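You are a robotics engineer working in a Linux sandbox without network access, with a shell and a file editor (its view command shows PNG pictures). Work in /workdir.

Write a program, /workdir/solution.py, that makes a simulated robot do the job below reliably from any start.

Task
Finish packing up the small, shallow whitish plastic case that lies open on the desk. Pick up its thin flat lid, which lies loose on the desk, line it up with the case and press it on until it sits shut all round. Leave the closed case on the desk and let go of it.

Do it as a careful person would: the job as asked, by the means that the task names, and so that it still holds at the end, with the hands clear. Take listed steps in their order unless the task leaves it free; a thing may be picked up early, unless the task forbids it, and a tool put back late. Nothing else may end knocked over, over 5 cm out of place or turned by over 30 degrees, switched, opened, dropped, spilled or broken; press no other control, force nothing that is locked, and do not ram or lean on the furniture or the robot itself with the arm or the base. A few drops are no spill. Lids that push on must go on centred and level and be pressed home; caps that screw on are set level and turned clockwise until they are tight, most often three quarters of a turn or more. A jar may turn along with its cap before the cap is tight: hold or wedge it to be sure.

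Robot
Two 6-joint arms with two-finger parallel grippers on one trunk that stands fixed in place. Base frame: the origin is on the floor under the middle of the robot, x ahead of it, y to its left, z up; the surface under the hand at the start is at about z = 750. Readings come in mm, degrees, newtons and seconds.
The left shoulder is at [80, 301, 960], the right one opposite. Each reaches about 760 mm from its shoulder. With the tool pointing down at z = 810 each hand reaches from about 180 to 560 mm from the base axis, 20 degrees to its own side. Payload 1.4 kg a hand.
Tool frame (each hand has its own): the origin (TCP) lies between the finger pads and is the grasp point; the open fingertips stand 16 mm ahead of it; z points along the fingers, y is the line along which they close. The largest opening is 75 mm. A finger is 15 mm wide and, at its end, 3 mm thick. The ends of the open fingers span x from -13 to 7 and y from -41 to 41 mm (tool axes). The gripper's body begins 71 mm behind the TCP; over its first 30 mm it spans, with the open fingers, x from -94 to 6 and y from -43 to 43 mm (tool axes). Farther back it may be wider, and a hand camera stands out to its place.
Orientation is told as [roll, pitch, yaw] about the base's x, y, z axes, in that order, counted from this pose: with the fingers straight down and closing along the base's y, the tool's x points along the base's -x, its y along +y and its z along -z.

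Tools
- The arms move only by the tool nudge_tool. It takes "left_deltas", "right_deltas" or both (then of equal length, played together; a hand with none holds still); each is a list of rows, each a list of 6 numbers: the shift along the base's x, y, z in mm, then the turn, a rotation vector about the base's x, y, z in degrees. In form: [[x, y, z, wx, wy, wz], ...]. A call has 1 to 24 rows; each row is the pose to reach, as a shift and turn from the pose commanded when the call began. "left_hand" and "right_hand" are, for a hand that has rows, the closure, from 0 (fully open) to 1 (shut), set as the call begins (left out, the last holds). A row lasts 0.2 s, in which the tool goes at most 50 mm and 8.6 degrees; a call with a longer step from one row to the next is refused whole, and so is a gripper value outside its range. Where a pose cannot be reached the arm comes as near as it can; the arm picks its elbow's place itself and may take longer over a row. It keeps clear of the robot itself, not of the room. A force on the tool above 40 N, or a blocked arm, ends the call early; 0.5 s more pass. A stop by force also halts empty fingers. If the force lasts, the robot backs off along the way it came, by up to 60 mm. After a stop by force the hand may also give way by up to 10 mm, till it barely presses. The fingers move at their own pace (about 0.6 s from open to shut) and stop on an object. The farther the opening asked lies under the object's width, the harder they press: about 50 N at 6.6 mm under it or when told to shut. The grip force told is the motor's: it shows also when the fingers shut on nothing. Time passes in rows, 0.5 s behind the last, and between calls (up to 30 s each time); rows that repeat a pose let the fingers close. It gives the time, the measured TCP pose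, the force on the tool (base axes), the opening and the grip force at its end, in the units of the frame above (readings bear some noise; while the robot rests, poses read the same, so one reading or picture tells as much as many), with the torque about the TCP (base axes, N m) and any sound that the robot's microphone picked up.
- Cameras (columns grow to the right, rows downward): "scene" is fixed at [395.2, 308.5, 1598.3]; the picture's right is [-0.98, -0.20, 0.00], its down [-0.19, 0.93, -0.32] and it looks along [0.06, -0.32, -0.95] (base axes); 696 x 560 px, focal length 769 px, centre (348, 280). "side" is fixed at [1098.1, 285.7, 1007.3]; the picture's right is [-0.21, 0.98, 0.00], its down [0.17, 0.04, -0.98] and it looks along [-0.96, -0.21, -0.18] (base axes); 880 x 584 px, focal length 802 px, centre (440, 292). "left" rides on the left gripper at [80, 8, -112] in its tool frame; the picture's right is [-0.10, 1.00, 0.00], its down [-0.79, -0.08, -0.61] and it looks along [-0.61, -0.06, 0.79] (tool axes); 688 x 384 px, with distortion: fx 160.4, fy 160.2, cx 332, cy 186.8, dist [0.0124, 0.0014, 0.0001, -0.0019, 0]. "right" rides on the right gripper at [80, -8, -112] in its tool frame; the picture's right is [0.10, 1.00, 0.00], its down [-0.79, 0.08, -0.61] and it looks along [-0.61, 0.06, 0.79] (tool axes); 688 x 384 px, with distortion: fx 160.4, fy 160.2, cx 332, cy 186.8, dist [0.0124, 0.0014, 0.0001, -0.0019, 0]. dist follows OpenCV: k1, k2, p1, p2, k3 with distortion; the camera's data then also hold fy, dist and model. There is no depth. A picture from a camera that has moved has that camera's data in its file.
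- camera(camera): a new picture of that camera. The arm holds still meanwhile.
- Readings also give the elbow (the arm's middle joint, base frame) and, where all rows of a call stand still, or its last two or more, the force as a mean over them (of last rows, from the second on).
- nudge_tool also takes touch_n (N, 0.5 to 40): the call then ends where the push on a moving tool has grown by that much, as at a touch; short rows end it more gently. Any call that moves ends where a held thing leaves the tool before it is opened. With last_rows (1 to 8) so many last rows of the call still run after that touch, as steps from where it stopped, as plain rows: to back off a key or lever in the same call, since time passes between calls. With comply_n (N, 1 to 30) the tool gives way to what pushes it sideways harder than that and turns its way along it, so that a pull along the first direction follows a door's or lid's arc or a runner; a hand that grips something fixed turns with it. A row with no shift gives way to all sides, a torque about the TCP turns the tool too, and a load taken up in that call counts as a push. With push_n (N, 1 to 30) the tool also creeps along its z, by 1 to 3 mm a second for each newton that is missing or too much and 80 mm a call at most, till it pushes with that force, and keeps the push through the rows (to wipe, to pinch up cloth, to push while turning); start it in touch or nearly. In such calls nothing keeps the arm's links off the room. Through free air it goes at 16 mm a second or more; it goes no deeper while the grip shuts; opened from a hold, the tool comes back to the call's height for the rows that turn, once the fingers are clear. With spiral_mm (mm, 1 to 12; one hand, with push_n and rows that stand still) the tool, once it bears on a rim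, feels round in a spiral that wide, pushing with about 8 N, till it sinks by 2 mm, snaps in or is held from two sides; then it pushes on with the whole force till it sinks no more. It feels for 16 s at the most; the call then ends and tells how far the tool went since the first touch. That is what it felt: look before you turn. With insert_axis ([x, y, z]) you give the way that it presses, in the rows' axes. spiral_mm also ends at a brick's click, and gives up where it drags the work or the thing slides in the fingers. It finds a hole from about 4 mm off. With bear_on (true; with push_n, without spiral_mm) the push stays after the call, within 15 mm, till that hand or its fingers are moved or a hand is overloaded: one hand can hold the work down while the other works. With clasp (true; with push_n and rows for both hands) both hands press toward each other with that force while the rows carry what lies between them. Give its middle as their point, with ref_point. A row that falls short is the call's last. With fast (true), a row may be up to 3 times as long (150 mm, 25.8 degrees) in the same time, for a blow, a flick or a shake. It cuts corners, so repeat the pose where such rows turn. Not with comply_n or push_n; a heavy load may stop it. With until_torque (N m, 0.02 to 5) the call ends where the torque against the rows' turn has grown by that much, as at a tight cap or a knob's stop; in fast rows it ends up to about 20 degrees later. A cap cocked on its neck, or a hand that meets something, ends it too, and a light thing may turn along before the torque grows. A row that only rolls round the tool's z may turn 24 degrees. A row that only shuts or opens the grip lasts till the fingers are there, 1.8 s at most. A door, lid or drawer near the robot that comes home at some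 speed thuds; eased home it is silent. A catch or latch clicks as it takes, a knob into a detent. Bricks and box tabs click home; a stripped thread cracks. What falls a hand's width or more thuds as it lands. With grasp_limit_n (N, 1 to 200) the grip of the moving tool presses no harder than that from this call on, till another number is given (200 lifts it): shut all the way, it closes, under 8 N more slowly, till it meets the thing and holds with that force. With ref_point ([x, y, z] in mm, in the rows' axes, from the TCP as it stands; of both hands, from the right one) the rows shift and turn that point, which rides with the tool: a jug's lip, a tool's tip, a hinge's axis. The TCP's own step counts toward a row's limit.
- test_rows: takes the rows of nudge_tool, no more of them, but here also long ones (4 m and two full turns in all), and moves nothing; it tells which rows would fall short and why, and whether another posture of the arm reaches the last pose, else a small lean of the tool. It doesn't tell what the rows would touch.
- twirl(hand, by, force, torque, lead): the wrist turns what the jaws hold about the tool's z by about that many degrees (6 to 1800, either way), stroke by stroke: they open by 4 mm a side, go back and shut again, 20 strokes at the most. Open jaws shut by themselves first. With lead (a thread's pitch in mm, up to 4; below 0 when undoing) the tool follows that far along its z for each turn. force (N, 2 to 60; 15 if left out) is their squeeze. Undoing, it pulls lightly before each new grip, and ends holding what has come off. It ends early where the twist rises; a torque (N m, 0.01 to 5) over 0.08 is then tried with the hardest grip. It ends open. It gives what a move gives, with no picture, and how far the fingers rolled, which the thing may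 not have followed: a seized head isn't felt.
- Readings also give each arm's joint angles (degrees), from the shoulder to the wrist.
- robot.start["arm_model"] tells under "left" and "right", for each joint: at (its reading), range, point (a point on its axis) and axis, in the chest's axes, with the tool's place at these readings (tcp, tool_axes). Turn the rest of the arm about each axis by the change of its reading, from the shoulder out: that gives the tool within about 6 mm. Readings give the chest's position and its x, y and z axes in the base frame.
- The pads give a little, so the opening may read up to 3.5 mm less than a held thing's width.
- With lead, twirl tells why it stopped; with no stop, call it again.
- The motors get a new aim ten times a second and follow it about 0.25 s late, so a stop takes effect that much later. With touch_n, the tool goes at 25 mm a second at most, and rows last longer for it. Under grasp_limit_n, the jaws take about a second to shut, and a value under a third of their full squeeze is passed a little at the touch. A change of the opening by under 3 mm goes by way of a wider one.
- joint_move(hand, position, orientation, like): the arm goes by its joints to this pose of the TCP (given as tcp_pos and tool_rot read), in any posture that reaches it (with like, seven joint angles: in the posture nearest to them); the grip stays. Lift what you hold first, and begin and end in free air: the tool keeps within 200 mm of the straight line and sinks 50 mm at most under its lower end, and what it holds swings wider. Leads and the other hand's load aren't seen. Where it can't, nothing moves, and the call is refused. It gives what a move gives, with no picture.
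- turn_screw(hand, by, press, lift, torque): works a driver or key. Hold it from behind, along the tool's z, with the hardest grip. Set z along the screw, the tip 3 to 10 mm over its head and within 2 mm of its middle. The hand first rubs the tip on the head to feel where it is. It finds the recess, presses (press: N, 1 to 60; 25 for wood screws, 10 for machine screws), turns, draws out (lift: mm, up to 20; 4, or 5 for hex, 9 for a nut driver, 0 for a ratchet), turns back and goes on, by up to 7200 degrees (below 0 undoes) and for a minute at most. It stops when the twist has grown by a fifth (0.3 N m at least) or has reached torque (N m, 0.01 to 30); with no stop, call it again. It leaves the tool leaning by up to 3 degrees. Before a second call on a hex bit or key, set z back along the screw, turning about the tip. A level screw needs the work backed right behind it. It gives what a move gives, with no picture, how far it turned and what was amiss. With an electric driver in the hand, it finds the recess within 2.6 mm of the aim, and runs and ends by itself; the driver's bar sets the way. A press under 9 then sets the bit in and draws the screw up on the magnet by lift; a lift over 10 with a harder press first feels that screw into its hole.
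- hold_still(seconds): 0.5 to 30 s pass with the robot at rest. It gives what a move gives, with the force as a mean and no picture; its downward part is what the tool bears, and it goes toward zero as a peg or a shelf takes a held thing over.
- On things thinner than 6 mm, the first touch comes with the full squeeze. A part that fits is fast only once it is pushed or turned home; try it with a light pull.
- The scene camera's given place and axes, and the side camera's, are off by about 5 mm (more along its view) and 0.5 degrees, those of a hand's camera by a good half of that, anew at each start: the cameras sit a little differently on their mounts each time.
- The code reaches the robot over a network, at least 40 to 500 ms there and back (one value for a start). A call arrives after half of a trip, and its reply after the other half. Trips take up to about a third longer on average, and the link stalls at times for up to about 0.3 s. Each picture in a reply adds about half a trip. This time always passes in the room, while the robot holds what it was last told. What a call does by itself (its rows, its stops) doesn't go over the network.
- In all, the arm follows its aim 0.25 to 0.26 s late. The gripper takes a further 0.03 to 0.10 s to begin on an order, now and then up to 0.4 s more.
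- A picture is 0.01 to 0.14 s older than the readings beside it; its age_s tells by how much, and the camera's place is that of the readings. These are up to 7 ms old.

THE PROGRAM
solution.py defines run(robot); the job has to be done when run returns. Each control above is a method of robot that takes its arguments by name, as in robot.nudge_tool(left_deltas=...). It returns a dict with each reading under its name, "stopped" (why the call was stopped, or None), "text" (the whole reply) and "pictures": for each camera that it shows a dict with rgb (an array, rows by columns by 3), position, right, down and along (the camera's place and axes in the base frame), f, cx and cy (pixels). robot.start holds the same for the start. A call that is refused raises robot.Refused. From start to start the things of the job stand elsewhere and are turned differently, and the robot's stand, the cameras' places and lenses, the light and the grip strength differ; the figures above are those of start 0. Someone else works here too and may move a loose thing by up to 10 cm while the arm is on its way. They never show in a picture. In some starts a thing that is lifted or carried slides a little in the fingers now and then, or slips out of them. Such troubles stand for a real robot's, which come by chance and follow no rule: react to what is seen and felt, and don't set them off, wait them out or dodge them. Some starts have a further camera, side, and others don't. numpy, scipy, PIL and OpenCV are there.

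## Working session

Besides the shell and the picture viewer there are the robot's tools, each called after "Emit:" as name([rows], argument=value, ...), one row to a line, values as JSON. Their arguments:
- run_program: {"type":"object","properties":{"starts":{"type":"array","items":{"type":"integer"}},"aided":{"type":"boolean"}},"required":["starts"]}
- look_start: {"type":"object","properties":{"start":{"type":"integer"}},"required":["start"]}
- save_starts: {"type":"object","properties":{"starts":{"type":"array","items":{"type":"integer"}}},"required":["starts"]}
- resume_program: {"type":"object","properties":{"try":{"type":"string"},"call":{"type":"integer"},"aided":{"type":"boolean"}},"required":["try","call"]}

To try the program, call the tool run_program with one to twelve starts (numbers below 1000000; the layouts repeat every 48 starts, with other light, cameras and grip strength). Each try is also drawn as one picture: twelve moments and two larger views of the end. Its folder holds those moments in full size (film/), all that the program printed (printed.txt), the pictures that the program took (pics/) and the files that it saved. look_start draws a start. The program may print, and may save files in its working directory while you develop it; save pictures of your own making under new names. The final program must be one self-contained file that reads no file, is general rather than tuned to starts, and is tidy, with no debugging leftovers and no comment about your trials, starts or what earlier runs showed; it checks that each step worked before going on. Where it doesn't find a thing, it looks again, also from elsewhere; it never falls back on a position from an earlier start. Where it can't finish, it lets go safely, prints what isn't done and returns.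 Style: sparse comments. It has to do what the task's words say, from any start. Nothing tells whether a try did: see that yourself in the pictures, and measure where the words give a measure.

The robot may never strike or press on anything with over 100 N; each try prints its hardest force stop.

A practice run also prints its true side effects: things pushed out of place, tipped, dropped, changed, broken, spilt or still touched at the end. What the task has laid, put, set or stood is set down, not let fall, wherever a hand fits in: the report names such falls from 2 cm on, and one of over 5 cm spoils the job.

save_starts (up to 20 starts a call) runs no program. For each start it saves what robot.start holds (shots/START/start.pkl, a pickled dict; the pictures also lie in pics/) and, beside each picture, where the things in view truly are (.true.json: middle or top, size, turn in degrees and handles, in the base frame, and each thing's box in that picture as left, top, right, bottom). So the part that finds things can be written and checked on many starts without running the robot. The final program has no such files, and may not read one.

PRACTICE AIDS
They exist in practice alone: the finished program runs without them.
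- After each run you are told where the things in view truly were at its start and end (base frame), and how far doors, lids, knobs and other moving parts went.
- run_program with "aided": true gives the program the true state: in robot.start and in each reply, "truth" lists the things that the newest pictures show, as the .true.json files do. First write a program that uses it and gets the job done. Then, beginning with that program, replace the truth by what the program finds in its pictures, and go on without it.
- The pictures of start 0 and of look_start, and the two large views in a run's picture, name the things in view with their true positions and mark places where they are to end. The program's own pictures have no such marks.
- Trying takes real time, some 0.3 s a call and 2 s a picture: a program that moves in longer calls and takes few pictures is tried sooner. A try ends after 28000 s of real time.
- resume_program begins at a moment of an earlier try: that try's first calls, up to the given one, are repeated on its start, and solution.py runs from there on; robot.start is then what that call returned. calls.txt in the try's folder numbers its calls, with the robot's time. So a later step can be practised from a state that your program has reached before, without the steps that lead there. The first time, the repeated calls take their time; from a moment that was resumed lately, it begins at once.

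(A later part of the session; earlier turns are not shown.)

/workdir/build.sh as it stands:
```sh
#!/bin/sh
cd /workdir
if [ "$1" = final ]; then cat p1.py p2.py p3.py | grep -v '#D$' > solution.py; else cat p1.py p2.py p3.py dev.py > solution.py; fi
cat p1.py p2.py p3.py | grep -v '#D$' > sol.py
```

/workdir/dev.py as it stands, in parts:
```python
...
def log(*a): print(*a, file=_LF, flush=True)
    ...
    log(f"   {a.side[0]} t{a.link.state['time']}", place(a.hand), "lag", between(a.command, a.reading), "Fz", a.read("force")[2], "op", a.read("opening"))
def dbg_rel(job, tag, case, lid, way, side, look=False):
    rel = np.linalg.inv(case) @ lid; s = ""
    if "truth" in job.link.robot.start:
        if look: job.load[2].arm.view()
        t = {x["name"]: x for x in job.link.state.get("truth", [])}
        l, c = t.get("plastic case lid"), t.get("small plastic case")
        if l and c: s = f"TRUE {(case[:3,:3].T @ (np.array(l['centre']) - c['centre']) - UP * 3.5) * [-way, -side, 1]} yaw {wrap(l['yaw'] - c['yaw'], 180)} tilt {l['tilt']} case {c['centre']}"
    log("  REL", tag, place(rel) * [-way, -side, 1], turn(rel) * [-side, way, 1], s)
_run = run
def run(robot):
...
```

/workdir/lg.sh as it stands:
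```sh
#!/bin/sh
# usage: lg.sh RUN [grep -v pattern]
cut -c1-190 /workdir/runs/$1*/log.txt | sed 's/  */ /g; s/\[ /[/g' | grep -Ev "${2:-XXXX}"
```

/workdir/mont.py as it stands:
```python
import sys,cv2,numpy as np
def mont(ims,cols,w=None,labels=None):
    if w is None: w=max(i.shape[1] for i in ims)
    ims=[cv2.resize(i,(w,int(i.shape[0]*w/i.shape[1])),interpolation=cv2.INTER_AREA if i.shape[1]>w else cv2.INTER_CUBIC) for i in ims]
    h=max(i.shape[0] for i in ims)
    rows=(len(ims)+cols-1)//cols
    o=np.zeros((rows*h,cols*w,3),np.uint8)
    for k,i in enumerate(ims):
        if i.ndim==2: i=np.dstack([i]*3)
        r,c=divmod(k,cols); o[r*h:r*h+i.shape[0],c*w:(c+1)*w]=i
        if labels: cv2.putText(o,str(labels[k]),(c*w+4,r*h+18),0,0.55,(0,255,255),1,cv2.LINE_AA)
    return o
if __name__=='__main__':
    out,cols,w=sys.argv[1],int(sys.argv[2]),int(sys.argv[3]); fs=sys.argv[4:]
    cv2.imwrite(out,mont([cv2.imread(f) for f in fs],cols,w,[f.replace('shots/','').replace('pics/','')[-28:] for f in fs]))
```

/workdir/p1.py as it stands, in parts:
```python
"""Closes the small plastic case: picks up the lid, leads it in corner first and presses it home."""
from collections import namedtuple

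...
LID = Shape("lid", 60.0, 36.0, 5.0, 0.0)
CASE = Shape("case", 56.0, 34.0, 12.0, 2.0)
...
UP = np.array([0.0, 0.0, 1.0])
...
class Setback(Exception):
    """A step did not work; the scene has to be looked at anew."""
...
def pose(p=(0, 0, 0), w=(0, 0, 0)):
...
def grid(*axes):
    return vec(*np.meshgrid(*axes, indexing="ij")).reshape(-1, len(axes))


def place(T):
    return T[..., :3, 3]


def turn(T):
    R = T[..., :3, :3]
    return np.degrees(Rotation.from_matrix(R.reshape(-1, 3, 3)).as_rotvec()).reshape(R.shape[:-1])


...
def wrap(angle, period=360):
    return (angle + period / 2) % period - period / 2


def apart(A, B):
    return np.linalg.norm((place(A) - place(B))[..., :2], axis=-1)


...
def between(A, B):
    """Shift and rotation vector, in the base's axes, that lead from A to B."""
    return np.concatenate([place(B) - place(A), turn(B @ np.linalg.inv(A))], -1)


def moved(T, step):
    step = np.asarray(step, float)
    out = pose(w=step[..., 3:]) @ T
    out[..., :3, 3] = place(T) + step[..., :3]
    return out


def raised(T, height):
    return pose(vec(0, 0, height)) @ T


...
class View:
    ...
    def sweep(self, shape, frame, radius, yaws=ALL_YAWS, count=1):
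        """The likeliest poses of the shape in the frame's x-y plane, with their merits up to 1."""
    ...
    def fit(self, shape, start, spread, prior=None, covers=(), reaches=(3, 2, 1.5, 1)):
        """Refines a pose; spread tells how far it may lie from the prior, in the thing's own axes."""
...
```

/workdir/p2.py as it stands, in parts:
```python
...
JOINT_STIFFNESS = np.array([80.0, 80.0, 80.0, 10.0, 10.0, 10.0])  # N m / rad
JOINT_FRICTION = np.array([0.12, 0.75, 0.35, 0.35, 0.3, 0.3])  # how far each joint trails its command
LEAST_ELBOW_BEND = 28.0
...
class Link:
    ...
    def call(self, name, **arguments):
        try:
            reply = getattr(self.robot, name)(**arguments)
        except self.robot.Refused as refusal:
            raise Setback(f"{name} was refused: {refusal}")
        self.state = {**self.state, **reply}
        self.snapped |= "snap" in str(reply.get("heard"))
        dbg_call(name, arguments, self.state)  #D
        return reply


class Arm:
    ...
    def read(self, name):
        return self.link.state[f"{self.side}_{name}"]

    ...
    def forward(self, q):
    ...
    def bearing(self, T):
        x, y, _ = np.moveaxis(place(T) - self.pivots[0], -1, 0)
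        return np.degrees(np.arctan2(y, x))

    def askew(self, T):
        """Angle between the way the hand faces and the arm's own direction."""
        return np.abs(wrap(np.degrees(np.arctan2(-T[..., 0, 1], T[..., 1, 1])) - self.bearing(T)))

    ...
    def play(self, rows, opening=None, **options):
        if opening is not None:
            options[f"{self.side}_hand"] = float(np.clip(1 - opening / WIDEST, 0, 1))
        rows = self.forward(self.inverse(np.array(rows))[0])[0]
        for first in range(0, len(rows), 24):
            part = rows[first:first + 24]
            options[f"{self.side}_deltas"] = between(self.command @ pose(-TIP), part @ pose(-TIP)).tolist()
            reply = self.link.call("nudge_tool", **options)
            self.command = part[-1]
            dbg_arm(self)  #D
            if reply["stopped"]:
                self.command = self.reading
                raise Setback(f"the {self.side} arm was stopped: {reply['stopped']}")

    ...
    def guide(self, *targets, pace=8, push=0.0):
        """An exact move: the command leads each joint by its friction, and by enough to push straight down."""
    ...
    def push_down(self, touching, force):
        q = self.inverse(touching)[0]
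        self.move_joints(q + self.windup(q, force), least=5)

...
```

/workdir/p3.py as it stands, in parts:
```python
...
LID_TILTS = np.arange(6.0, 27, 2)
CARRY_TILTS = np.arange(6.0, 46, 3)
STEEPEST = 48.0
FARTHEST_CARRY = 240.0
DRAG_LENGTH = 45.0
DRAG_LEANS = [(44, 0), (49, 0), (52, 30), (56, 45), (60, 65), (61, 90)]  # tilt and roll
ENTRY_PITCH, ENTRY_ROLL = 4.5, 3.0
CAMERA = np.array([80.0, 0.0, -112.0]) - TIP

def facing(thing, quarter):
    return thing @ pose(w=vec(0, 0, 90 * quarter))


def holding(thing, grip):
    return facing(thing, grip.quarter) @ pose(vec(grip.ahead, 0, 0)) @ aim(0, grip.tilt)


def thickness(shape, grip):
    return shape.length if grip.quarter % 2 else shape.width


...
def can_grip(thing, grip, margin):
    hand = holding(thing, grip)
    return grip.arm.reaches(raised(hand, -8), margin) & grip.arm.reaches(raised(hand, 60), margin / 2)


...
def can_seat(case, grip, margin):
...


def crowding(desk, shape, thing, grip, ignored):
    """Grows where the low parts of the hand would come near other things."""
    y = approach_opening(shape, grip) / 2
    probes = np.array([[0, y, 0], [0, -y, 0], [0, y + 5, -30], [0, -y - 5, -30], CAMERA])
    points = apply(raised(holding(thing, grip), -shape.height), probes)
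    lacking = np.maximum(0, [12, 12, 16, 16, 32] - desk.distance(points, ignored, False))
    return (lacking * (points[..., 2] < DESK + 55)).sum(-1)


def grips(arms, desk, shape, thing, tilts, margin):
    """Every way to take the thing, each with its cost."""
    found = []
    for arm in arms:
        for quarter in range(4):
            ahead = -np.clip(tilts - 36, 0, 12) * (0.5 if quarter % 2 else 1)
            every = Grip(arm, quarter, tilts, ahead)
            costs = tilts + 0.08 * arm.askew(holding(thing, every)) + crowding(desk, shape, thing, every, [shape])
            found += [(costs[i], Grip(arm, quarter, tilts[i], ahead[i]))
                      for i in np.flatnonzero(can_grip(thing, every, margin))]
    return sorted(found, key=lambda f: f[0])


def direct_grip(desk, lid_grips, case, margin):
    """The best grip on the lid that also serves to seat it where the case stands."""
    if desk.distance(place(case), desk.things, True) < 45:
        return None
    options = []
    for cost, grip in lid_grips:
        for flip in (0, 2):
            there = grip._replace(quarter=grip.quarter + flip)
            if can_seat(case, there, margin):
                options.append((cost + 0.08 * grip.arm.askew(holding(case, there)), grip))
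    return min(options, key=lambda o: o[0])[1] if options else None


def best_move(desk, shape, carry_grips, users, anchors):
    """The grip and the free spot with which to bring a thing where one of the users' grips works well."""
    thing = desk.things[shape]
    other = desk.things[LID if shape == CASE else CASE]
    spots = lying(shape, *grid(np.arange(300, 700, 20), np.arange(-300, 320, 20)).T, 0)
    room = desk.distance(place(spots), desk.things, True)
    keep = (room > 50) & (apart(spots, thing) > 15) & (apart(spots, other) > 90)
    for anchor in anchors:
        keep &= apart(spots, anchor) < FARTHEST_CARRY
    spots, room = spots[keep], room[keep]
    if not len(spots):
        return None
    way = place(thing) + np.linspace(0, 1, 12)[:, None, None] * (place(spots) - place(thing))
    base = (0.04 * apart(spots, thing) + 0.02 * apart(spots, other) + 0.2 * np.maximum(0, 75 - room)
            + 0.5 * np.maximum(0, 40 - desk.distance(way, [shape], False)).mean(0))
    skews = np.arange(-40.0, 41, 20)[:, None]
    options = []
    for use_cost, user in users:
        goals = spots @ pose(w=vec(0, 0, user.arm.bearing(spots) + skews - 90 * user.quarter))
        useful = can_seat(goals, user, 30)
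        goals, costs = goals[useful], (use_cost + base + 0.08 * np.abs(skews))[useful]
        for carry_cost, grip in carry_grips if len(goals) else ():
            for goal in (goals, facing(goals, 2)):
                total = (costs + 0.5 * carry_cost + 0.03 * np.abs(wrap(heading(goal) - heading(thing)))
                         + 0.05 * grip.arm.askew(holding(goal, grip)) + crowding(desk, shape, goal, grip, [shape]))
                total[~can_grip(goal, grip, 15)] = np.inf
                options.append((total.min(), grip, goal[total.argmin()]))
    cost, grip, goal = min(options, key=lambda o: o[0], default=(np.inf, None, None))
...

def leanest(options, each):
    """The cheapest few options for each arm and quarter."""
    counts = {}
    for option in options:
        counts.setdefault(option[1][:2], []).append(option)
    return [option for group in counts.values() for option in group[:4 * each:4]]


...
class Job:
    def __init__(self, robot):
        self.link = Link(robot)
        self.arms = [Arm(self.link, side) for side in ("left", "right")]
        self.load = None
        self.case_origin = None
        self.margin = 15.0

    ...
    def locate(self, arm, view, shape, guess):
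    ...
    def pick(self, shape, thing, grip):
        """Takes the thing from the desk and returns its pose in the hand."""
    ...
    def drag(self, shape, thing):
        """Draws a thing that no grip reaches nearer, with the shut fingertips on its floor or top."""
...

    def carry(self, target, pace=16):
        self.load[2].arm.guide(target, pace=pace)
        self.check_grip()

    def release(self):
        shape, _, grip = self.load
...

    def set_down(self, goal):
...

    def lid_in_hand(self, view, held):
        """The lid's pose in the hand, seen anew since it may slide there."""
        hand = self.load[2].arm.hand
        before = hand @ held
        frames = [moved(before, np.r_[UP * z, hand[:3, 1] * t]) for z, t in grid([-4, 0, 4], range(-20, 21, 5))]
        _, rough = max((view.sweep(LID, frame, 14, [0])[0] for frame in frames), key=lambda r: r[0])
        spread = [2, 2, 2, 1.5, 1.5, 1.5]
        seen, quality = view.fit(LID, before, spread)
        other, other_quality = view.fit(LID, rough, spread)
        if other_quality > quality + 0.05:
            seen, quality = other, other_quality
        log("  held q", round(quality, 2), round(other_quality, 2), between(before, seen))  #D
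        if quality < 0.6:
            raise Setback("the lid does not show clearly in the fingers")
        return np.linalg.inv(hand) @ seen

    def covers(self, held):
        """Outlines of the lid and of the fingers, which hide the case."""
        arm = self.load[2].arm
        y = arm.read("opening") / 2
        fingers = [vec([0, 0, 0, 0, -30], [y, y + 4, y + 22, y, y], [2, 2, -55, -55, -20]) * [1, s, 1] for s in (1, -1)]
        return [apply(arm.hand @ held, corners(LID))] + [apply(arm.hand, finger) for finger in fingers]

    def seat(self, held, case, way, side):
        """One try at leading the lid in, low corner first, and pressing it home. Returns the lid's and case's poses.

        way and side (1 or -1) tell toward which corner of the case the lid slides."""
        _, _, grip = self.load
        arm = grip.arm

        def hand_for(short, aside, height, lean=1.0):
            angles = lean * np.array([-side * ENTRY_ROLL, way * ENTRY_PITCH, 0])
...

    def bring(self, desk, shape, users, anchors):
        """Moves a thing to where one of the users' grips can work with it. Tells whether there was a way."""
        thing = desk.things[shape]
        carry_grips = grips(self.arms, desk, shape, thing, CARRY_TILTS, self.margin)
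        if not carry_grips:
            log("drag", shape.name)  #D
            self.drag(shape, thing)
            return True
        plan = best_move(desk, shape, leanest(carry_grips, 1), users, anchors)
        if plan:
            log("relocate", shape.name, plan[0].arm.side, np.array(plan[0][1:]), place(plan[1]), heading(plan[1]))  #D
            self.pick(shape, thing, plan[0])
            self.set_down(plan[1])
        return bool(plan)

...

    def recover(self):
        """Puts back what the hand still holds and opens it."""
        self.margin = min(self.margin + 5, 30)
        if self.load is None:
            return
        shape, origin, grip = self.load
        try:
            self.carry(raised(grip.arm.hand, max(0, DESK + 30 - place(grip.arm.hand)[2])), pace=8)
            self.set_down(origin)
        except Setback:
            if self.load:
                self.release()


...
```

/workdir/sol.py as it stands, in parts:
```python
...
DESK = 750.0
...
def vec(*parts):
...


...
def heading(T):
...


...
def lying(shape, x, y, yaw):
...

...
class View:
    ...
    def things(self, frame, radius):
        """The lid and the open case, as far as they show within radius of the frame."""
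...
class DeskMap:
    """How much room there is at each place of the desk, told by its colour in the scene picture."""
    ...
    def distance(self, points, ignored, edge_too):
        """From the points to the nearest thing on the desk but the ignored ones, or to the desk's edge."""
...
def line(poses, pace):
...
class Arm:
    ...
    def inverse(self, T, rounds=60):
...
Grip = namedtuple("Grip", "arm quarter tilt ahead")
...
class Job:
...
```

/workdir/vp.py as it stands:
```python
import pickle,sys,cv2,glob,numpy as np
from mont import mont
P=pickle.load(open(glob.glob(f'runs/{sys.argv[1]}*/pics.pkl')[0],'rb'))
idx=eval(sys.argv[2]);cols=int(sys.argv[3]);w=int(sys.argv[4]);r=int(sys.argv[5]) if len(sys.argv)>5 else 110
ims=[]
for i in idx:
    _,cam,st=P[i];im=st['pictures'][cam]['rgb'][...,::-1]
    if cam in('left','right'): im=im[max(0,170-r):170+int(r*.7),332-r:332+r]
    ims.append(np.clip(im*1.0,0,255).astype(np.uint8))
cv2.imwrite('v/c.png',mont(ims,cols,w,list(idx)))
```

```bash
cd /workdir && ./lg.sh 021_start10 | sed -n '4,72p' | cut -c1-120; python3 vp.py 021_start10 "[1,3,4,5,7,8,9,10]" 4 320 150
```

```text
survey {'lid': array([541.6, -47.6, 755. , 45. ]), 'case': array([631.3, -20.7, 762. , 145. ])}
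 cost case 58.8
relocate case right [3. 42. -3.] [540. -140. 762.] 158.42864720654578
 r t13.9 [614.6 -30.5 867.2] lag [-4.7 -2.3 2.2 -0.4 0.4 -0.5] Fz -0.1 op 75.2
 r t15.2 [629.7 -23.5 852.2] lag [0.1 -0.3 10.2 -0. -0.5 -0.5] Fz 2.3 op 75.2
 [pic 1 right t15.2]
 sight case rough 0.98 q 1.0 [628.7 -24.8 751.1] [6.5 1.5 142.7]
 off [6. -4.5 -100.8 3.8 3.2 -1.5] level 2
 r t18.6 [635.7 -27.9 812.9] lag [0.7 0.6 7.7 -0.3 -0.7 0.3] Fz 1.1 op 75.2
 [pic 2 right t18.6]
 sight case rough 1.0 q 1.0 [639.7 -26.9 762.6] [1. 0. 142.7]
 off [2.8 -1.6 -50.2 1.2 0.2 -0.3] level 1
 r t21.3 [636.9 -29.2 789.5] lag [1.1 1.5 6.7 -0.6 -0.7 0.1] Fz 1.8 op 75.2
 [pic 3 right t21.3]
 sight case rough 0.99 q 1.0 [640. -27.1 761.8] [0.3 0.1 142.8]
 off [1.4 -0.3 -27.7 0.5 -0. 0.2] level 0
 r t25.4 [642.1 -27.7 753. ] lag [4.4 2.5 15. 0.1 -1.2 -0.1] Fz 3.0 op 75.2
 down [3.8 1.9 -9. 0.3 -0.9 -0.1] tilt 47.0
 r t27.9 [642. -27. 752.3] lag [4.3 3.2 14.2 0.4 -0.9 0.1] Fz 2.0 op 55.7
 r t29.6 [640.8 -26.9 774.4] lag [-4.3 0.5 -11.4 -0.3 1. 0.2] Fz -3.1 op 55.7
 r t32.4 [537.2 -143.2 774.1] lag [-0.9 0. -6.5 -0.4 0.4 -0.1] Fz -3.0 op 55.7
 r t33.7 [536.8 -142.5 759.7] lag [1.7 0.9 4.8 -0.3 -0.5 0. ] Fz -0.5 op 55.7
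 r t35.3 [542.2 -138.7 754.8] lag [4.6 4.6 16.4 1. -1.1 0.1] Fz 4.7 op 55.7
 r t36.8 [545.1 -139.2 755.3] lag [7.6 4.1 16.9 0.9 -2. 0.2] Fz 4.5 op 74.7
 r t38.8 [545.1 -140. 793.8] lag [-3.8 0.7 -8.8 0.2 0.9 0.1] Fz -2.1 op 74.7
 r t40.3 [511.5 -149.3 860.6] lag [0.3 1.8 -4.4 -0.2 0.1 -0. ] Fz 0.1 op 74.7
 r t44.5 [276.1 -449.1 939.1] lag [3.2 0. -0.9 0. -0.3 0.8] Fz 1.4 op 74.7
 [pic 4 scene t44.5]
survey {'lid': array([525.1, -70.9, 755. , 50. ]), 'case': array([539.5, -132. , 762. , 160. ])}
direct right [0. 18. -0.]
 r t51.9 [502.3 -81.8 867.4] lag [-0.4 0.1 2.4 -0.1 0. -0.3] Fz 0.6 op 58.7
 r t53.3 [523.5 -71.2 820.7] lag [-1.6 -0.3 5.7 -0.2 0.3 -0.4] Fz 0.4 op 58.7
 [pic 5 right t53.3]
 sight lid rough 1.0 q 1.0 [528.6 -81. 761.9] [-1.7 -0.5 47.3]
 off [3.9 -8.4 -59.1 -1.2 -1.4 -2.3] level 2
 r t55.4 [527.9 -77.5 791.1] lag [-2.1 3. -0.8 -0. 0.2 0.6] Fz 0.9 op 58.7
 [pic 6 right t55.4]
 sight lid rough 1.0 q 1.0 [526.8 -82.2 753.8] [-0.2 0.2 47.1]
 off [-1. -4.5 -37.3 -0.4 0.7 -0.4] level 1
 r t57.3 [527.4 -80.9 770.4] lag [2.4 4. 9.4 0.4 -0.9 0.4] Fz 2.2 op 58.7
 [pic 7 right t57.3]
 sight lid rough 1.0 q 1.0 [526.7 -81.7 754.8] [0.7 0. 47.1]
 off [-0.6 -0.9 -15.6 0.7 0.6 -0.1] level 0
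 r t60.0 [525.9 -80.5 752.7] lag [2. 3. 16.6 0. -0.8 -0.1] Fz 4.9 op 58.7
 down [-0.9 1.3 -2.3 -0. -0.1 0.1] tilt 18.0
 r t62.5 [527.2 -79.7 752.5] lag [3.3 3.8 16.4 0.4 -1. -0.1] Fz 4.0 op 35.3
 r t64.1 [525.8 -80.9 773.9] lag [-4.3 -1.5 -10.6 -0.6 1.1 -0.2] Fz -3.5 op 35.3
 r t67.4 [553.7 -70.4 786.2] lag [1.3 4. 2.1 0.4 -0.3 0.5] Fz -1.0 op 35.3
 [pic 8 right t67.4]
 held q 0.88 0.87 [-0.7 -1.2 -2.4 -1.1 -1.1 -0.4]
 sight case rough 0.87 q 1.0 [546.8 -143.3 769.9] [-4.8 1.6 -20. ]
 r t70.0 [549.2 -72. 782.3] lag [-2.7 1.3 -6.6 0.1 0.7 0.3] Fz 0.2 op 35.3
 r t72.5 [509.8 -195.2 782.7] lag [-13.5 -0.2 -13.8 -0.2 2.5 -0.3] Fz -2.4 op 35.3
 [pic 9 right t72.5]
 held q 0.96 0.96 [1.5 1.6 2.3 0.6 -0.2 0.4]
 sight case rough 0.15 q 0.21 [534.5 -155.2 766.9] [-3.6 -3.4 -10.4]
 r t75.3 [511.5 -194.3 786.3] lag [-1.4 2.2 -4.6 0.2 0.4 -0.1] Fz -0.7 op 35.3
 r t77.8 [561.8 -82.3 790.8] lag [3.5 -1.7 6.5 -0. -0.6 0.1] Fz 1.0 op 35.3
 [pic 10 right t77.8]
 held q 0.84 0.82 [1.3 0.4 1.3 -0.6 -0.2 -0.5]
 sight case rough 0.17 q 0.24 [546.7 -162. 779.2] [0.8 4.1 -21.3]
 sight case rough 0.77 q 0.99 [514.5 -214.6 755.6] [-1.1 1. -14.9]
 r t82.6 [511.6 -155.3 780.2] lag [-12.1 -2.1 -12.7 -0.8 2.1 -0.1] Fz -2.8 op 35.3
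 [pic 11 right t82.6]
 held q 0.98 0.98 [0.1 0.2 0.1 0. 0. 0.3]
 sight case rough 0.92 q 1.0 [521.2 -211.2 767.9] [1.6 -1.2 -15.2]
 r t85.8 [530.5 -189.1 780.2] lag [-4.1 0.8 -6.7 -0.5 1. -0.3] Fz -1.0 op 35.3
 [pic 12 right t85.8]
 held q 0.99 0.99 [-2. -0.9 -1.8 -0.1 0.2 0. ]
```

View /workdir/v/c.png

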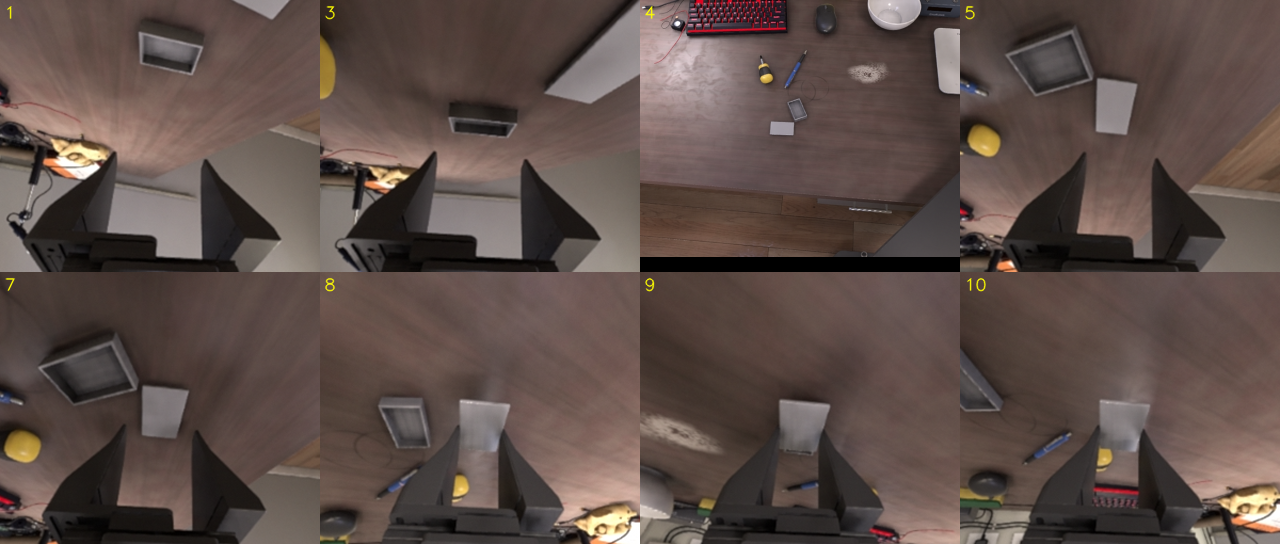

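```bash
cd /workdir && python3 - <<'E'
import re
s=open('p3.py').read()
a=s.index("    def seat(self"); b=s.index("    def bring(self")
new='''    def lead_in(self, held, case, side, ahead):
        """Brings the lid level onto the rim, from one side and looking on the way.

        Returns the lid's pose in the hand, the case's pose, and whether the lid was set down."""
        _, _, grip = self.load
        arm = grip.arm

        def hand_for(aside, gap, outward=0):
            lid = facing(case, grip.quarter) @ pose([ahead, side * aside, LID.height + gap])
            return arm.outward(facing(lid, -grip.quarter) @ np.linalg.inv(held), outward)

        self.carry(hand_for(thickness(CASE, grip) + 26, 24), hand_for(thickness(CASE, grip) + 18, 22))
        view, before = arm.view(), case
        held = self.lid_in_hand(view, held)
        case = self.locate(arm, view, CASE, case)
        if case is None:
            raise Setback("the case is not where it was")
        if not arm.reaches(hand_for(0, 0), 10):
            raise Setback("the case is out of reach for this grip on the lid")
        if apart(case, before) > 15:
            return held, case, False
        spread = [1.5, 1] if grip.quarter % 2 else [1, 1.5]
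        for aside, gap, outward, least in ((20, 18, 6, 0.45), (3, 12, 7, 0.25)):
            self.carry(hand_for(aside, gap, outward), pace=8)
            view = arm.view()
            held = self.lid_in_hand(view, held, firm=True)
            seen, quality = view.fit(CASE, case, [*spread, 0.3, 0.3, 0.3, 0.7], covers=self.covers(held),
                                     reaches=(4, 2, 1))
            log("  case q", round(quality, 2), between(case, seen))  #D
            if quality < least:
                return held, case, False
            if quality > 0.45:
                case = seen
            dbg_rel(self, "hover", facing(case, grip.quarter), facing(arm.hand @ held, grip.quarter))  #D
        arm.guide(hand_for(0, 4), pace=4)
        dbg_rel(self, "low", facing(case, grip.quarter), facing(arm.hand @ held, grip.quarter), True)  #D
        arm.guide(hand_for(0, -4), pace=4, push=2)
        dbg_rel(self, "land", facing(case, grip.quarter), facing(arm.hand @ held, grip.quarter), True)  #D
        return held, case, True

    def press(self, arm):
        touching = arm.reading
        for force in (8, 14, 20):
            arm.push_down(touching, force)
            if self.link.snapped:
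                break
        log("SNAP", self.link.snapped, force)  #D
        arm.push_down(touching, 2)

    def close(self, lid, case, grip):
        held = self.pick(LID, lid, grip)
        arm = grip.arm
        case = min((case, facing(case, 2)), key=lambda T: arm.askew(holding(T, grip)))
        side = np.sign(place(np.linalg.inv(facing(case, grip.quarter)) @ lid)[1]) or 1
        ahead = 0.0
        for attempt in range(14):
            held, case, landed = self.lead_in(held, case, side, ahead)
            if landed:
                gap = place(arm.hand @ held)[2] - place(case)[2] - LID.height
                self.press(arm)
                dbg_rel(self, "after", facing(case, grip.quarter), facing(arm.hand @ held, grip.quarter), True)  #D
                if self.link.snapped:
                    return self.release()
                ahead = np.clip(-0.75 * (gap + 1.8), -2, 2)
                log("  ahead", round(ahead, 1))  #D
            self.carry(raised(arm.hand, max(0, place(case)[2] + 27 - place(arm.hand @ held)[2])), pace=8)
        raise Setback("the lid did not snap in")

'''
s=s[:a]+new+s[b:]
s=s.replace('''    def carry(self, target, pace=16):
        self.load[2].arm.guide(target, pace=pace)''','''    def carry(self, *targets, pace=16):
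        self.load[2].arm.guide(*targets, pace=pace)''')
a=s.index("    def lid_in_hand"); b=s.index("    def covers")
s=s[:a]+'''    def lid_in_hand(self, view, held, firm=False):
        """The lid's pose in the hand, seen anew since it may slide there."""
        hand = self.load[2].arm.hand
        before = hand @ held
        frames = [moved(before, np.r_[UP * z, hand[:3, 1] * t]) for z, t in grid([-4, 0, 4], range(-20, 21, 5))]
        _, rough = max((view.sweep(LID, frame, 14, [0])[0] for frame in frames), key=lambda r: r[0])
        seen, quality = view.fit(LID, before, [0.3] * 6 if firm else [2, 2, 0.8, 1, 1, 1.5])
        other, other_quality = view.fit(LID, rough, [2, 2, 2, 1.5, 1.5, 1.5])
        if other_quality > quality + 0.15:
            seen, quality = other, other_quality
        log("  held q", round(quality, 2), round(other_quality, 2), between(before, seen))  #D
        if quality < 0.4:
            raise Setback("the lid does not show clearly in the fingers")
        return np.linalg.inv(hand) @ seen

'''+s[b:]
s=s.replace("ENTRY_PITCH, ENTRY_ROLL = 4.5, 3.0\n","")
s=s.replace("            costs = tilts + 0.08 * arm.askew(holding(thing, every)) + crowding(desk, shape, thing, every, [shape])\n",
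"            costs = tilts + 0.08 * arm.askew(holding(thing, every)) + crowding(desk, shape, thing, every, [shape])\n            costs += 15 * (shape == LID and quarter % 2)\n")
open('p3.py','w').write(s)
s=open('p2.py').read()
s=s.replace("np.array([0.12, 0.75","np.array([0.2, 0.75")
s=s.replace('''        self.snapped |= "snap" in str(reply.get("heard"))
''','''        for sound in re.findall("snap|pop", str(reply.get("heard"))):
            self.snapped = sound == "snap"
''')
open('p2.py','w').write(s)
s=open('p1.py').read()
s=s.replace("from collections import namedtuple","import re\nfrom collections import namedtuple")
open('p1.py','w').write(s)
s=open('dev.py').read()
a=s.index("def dbg_rel"); b=s.index("_run = run")
s=s[:a]+'''def dbg_rel(job, tag, case, lid, look=False):
    rel = np.linalg.inv(case) @ lid; s = ""
    if "truth" in job.link.robot.start:
        if look: job.load[2].arm.view()
        t = {x["name"]: x for x in job.link.state.get("truth", [])}
        l, c = t.get("plastic case lid"), t.get("small plastic case")
        if l and c: s = f"TRUE {case[:3,:3].T @ (np.array(l['centre']) - c['centre']) - UP * 8.5} yaw {wrap(l['yaw'] - c['yaw'], 180):.0f} tilt {l['tilt']} case {np.array(c['centre'], int)}"
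    log("  REL", tag, place(rel) - UP * 5, turn(rel), s)
'''+s[b:]
open('dev.py','w').write(s)
E
grep -n "row 17" -B3 runs/021_start6/calls.txt | cut -c1-200 | head; ./build.sh dev; python3 t3.py "[11,37,25,5,12,17]"
```

```text
11 [474. -53.][545. -64.] | CLOSE rw20 a19 3s
37 [437. -89.][528. -18.] | CLOSE rw22 a41 3s
25 [473. -48.][513.  49.] | case lw15>[380. -40.] t44 a66 | CLOSE rw6 a20 6s
5 missing
12 [438.  -8.][605.  -3.] | case lw36>[380.  80.] t55 a64 | CLOSE rw10 a20 5s
17 [510. -23.][619.  49.] | case ll36>[420.   0.] t-35 a10 | CLOSE rw16 a0 4s
```

```bash
cd /workdir && cat > t7.py <<'E'
import pickle,types
from sol import *
np.set_printoptions(precision=0,suppress=True,linewidth=200)
d=pickle.load(open('shots/6/start.pkl','rb'));job=Job(types.SimpleNamespace(start=d));a=job.arms[0]
print(a.limits,a.zero)
g=Grip(a,3,26,0);lid=lying(LID,476,-54,45);case=lying(CASE,603,219,130)
for y in (60,-60):
  for x in (9,-9):
    T=holding(case@pose([y,x,30]),g)
    q,e=a.inverse(line([raised(holding(lid,g),20),T],16));print(y,x,e.max());
print(np.c_[q,e])
E
python3 t7.py
```

```text
[[-146.  -86.   28.  -86.    4. -116.]
 [ 171.  116.  173.   86.  176.  116.]] [-39.   4.  94.  81.  91. -39.]
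60 9 0.0007030798783048596
60 -9 0.0007030798783048596
-60 9 209.968899146555
-60 -9 252.27393338587967
[[ 40.  56.  66.  32.  88.  -4.   0.]
 [ 39.  56.  67.  32.  89.  -2.   0.]
 [ 37.  56.  67.  32.  91.   1.   0.]
 [ 36.  56.  67.  32.  92.   4.   0.]
 [ 34.  56.  66.  32.  93.   7.   0.]
 [ 33.  56.  65.  33.  95.   9.   0.]
 [ 32.  56.  64.  34.  96.  12.   0.]
 [ 30.  57.  63.  35.  97.  15.   0.]
 [ 29.  58.  61.  36.  98.  18.   0.]
 [ 28.  59.  59.  38. 100.  21.   0.]
 [ 26.  60.  56.  40. 101.  24.   0.]
 [ 25.  62.  53.  42. 102.  27.   0.]
 [ 23.  63.  49.  45. 103.  29.   0.]
 [ 22.  66.  44.  48. 105.  32.   0.]
 [ 21.  69.  38.  52. 106.  36.   0.]
 [ 20.  74.  28.  58. 107.  39.   0.]
 [ 18.  78.  28.  64. 108.  42.  67.]
 [ 17.  81.  28.  71. 109.  45. 127.]
 [ 16.  84.  28.  81. 110.  48. 203.]
 [ 14.  87.  28.  86. 111.  51. 252.]]
```

```bash
cd /workdir && python3 - <<'E'
s=open('p3.py').read()
s=s.replace("    return (lacking * (points[..., 2] < DESK + 55)).sum(-1)","    return (lacking * np.clip((DESK + 62 - points[..., 2]) / 18, 0, 2)).sum(-1)")
a=s.index("def direct_grip"); b=s.index("def leanest")
s=s[:a]+'''def direct_grip(desk, lid_grips, case, margin):
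    """The best grip on the lid that also serves to seat it where the case stands, with its cost."""
    options = []
    for cost, grip in lid_grips if desk.distance(place(case), desk.things, True) > 40 else ():
        for flip in (0, 2):
            there = grip._replace(quarter=grip.quarter + flip)
            if can_seat(case, there, margin):
                options.append((cost + 0.08 * grip.arm.askew(holding(case, there)), grip))
    return min(options, key=lambda o: o[0], default=(np.inf, None))


def best_move(desk, shape, carry_grips, users, anchors):
    """The grip and the free spot with which to bring a thing where one of the users' grips works well."""
    thing = desk.things[shape]
    other = desk.things[LID if shape == CASE else CASE]
    spots = lying(shape, *grid(np.arange(300, 700, 15), np.arange(-300, 320, 15)).T, 0)
    room = desk.distance(place(spots), desk.things, True)
    farthest = np.max([apart(spots, anchor) for anchor in anchors], 0)
    keep = (room > 50) & (apart(spots, thing) > 15) & (apart(spots, other) > 85) & (farthest < FARTHEST_CARRY)
    spots, room, farthest = spots[keep], room[keep], farthest[keep]
    if not len(spots):
        return None
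    way = place(thing) + np.linspace(0, 1, 12)[:, None, None] * (place(spots) - place(thing))
    base = (0.03 * apart(spots, thing) + 0.04 * apart(spots, other) + 0.2 * np.maximum(0, 75 - room)
            + 0.2 * np.maximum(0, farthest - FARTHEST_CARRY + 40)
            + 0.5 * np.maximum(0, 40 - desk.distance(way, [shape], False)).mean(0))
    skews = np.arange(-40.0, 41, 20)[:, None]
    options = []
    for use_cost, user in users:
        goals = spots @ pose(w=vec(0, 0, user.arm.bearing(spots) + skews - 90 * user.quarter))
        useful = can_seat(goals, user, 25)
        goals, costs = goals[useful], (use_cost + base + 0.08 * np.abs(skews))[useful]
        for carry_cost, grip in carry_grips if len(goals) else ():
            for goal in (goals, facing(goals, 2)):
                total = (costs + 0.7 * carry_cost + 0.03 * np.abs(wrap(heading(goal) - heading(thing)))
                         + 0.05 * grip.arm.askew(holding(goal, grip)) + crowding(desk, shape, goal, grip, [shape]))
                total[~can_grip(goal, grip, 15)] = np.inf
                options.append((total.min(), grip, goal[total.argmin()]))
    cost, grip, goal = min(options, key=lambda o: o[0], default=(np.inf, None, None))
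    log("  cost", shape.name, round(cost, 1))  #D
    return None if np.isinf(cost) else (grip, goal)


'''+s[b:]
s=s.replace("FARTHEST_CARRY = 240.0","FARTHEST_CARRY = 262.0")
a=s.index("    def bring(self"); b=s.index("    def recover(self")
s=s[:a]+'''    def bring(self, desk, shape, users):
        """Moves a thing to where one of the users' grips can work with it. Tells whether there was a way."""
        thing = desk.things[shape]
        carry_grips = grips(self.arms, desk, shape, thing, CARRY_TILTS, self.margin)
        if not carry_grips:
            log("drag", shape.name)  #D
            self.drag(shape, thing)
            return True
        plan = best_move(desk, shape, leanest(carry_grips, 1), users, [thing, *self.origins.values()])
        if plan:
            log("relocate", shape.name, plan[0].arm.side, np.array(plan[0][1:]), place(plan[1]), heading(plan[1]))  #D
            self.pick(shape, thing, plan[0])
            self.set_down(plan[1])
            self.arranged = True
        return bool(plan)

    def step(self, view, things):
        if len(things) < 2:
            raise Setback("the lid or the case is not in sight")
        desk = DeskMap(view, things)
        lid, case = things[LID], things[CASE]
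        self.origins = {**things, **self.origins}
        lid_grips = grips(self.arms, desk, LID, lid, LID_TILTS, self.margin)
        cost, grip = direct_grip(desk, lid_grips, case, self.margin)
        handy = (cost < 30 or self.arranged) and apart(case, self.origins[LID]) < FARTHEST_CARRY + 10
        if not (grip and handy) and self.bring(desk, CASE, leanest(lid_grips, 3)):
            return
        if grip:
            log("direct", grip.arm.side, np.array(grip[1:]), round(cost))  #D
            self.close(lid, case, grip)
        elif not self.bring(desk, CASE if lid_grips else LID, [(0, Grip(arm, quarter, 15, 0)) for arm in self.arms
                                                              for quarter in range(1 + bool(lid_grips))]):
            raise Setback("there is no place to work at")

'''+s[b:]
s=s.replace("        self.case_origin = None\n","        self.origins = {}\n        self.arranged = False\n")
s=s.replace('''        self.carry(hand_for(thickness(CASE, grip) + 26, 24), hand_for(thickness(CASE, grip) + 18, 22))
''','''        clear = thickness(CASE, grip) + 18
        if not arm.reaches(hand_for(clear + 8, 24), 10):
            side = -side
        self.carry(hand_for(clear + 8, 24), hand_for(clear, 22))
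''')
open('p3.py','w').write(s)
s=open('p2.py').read()
s=s.replace('''        rows = self.forward(self.inverse(np.array(rows))[0])[0]
''','''        q, errors = self.inverse(np.array(rows))
        if errors.max() > 30:
            raise Setback(f"the {self.side} arm does not reach")
        rows = self.forward(q)[0]
''')
open('p2.py','w').write(s)
E
./build.sh dev; (python3 t3.py "range(0,38,2)" > a.txt &  python3 t3.py "range(1,38,2)" > b.txt; wait); sort -n a.txt b.txt
```

```text
0 [520.  -9.][590. 227.] | case ll18>[450.  45.] t-14 a15 | CLOSE rw20 a0 5s
1 [431. -85.][677.  23.] | drag | case lw42>[480. -15.] t64 a52 | CLOSE rw12 a20 7s
2 [474. -55.][658. 142.] | case ll36>[495.  30.] t-38 a21 | CLOSE rw20 a0 6s
3 [481. -56.][617.  36.] | case rw42>[405. -15.] t-2 a0 | CLOSE rw6 a0 6s
4 missing
5 missing
6 [471. -50.][586. 168.] | case lw21>[405.  15.] t35 a42 | CLOSE rw6 a40 8s
7 [478. -43.][724.  58.] | drag | case ll45>[480.  60.] t-24 a20 | CLOSE rw22 a0 7s
8 [485.  23.][615. 116.] | case ll30>[405.  60.] t-44 a9 | CLOSE rw16 a0 6s
9 missing
10 [542. -48.][630. -21.] | case rl42>[465.   0.] t32 a50 | CLOSE rw20 a40 5s
11 [474. -53.][545. -64.] | CLOSE rw20 a19 3s
12 [438.  -8.][605.  -3.] | case lw36>[405.  75.] t52 a61 | CLOSE rw12 a20 8s
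13 [505. -89.][660. -64.] | case rw42>[ 495. -180.] t5 a0 | CLOSE rw8 a0 6s
14 [507.  -4.][548. 195.] | case ll6>[435.  45.] t28 a13 | CLOSE rw18 a0 7s
15 [509. -14.][637.  30.] | case lw39>[ 510. -105.] t23 a26 | CLOSE rw16 a40 6s
16 [471. -46.][657.  36.] | case lw42>[405.  15.] t20 a43 | CLOSE rw6 a40 7s
17 [510. -23.][619.  49.] | case ll36>[420. -15.] t-37 a10 | CLOSE rw16 a0 6s
18 [468. -42.][657.  68.] | drag | case lw39>[435.  45.] t3 a57 | CLOSE rw12 a20 9s
19 [438. -75.][592. 162.] | case ll21>[420.  15.] t21 a30 | CLOSE rw6 a40 7s
20 [ 474. -120.][680. -74.] | drag | case rw39>[450. -30.] t10 a20 | CLOSE rw6 a20 9s
21 [480.  31.][612. 277.] | case lw21>[510. 120.] t21 a50 | CLOSE ll8 a40 7s
22 [429. -14.][460. 219.] | case ll6>[360.  45.] t-3 a1 | CLOSE rw6 a0 9s
23 [432. -88.][551. 110.] | case ll15>[420.   0.] t-23 a10 | CLOSE rw6 a0 10s
24 [516. -12.][690. 139.] | case ll45>[450.  45.] t-58 a15 | CLOSE rw18 a0 6s
25 [473. -48.][513.  49.] | case lw15>[390. -30.] t44 a64 | CLOSE rw6 a20 9s
26 [504. -16.][731.  96.] | drag | drag | case ll39>[570. 180.] t-20 a0 | CLOSE ll20 a0 8s
27 missing
28 [515. -84.][553.  92.] | case lw18>[435. -45.] t41 a57 | CLOSE rw10 a20 7s
29 [513.  -9.][740.  68.] | drag | drag | case ll39>[540. -90.] t-31 a7 | CLOSE rw18 a20 8s
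30 [515. -77.][700.  92.] | drag | drag | case lw39>[480.  15.] t9 a71 | CLOSE rw16 a0 9s
31 [544. -47.][748. 175.] | drag | there is no place to work at 7s
32 [469. -47.][624.   0.] | case ll42>[405.  15.] t-35 a8 | CLOSE rw6 a0 6s
33 [469. -51.][555. 132.] | case lw15>[390. -15.] t-32 a56 | CLOSE rw6 a40 9s
34 [518. -14.][725.  38.] | drag | drag | case ll42>[ 525. -105.] t-17 a26 | CLOSE rw18 a0 7s
35 [476.  22.][606. 136.] | case lw27>[390.  30.] t60 a64 | CLOSE rw16 a20 7s
36 [508. -90.][517. 101.] | case ll9>[435. -30.] t21 a13 | CLOSE rw8 a0 8s
37 [437. -89.][528. -18.] | case rw24>[420.   0.] t50 a0 | CLOSE rw6 a0 13s
```

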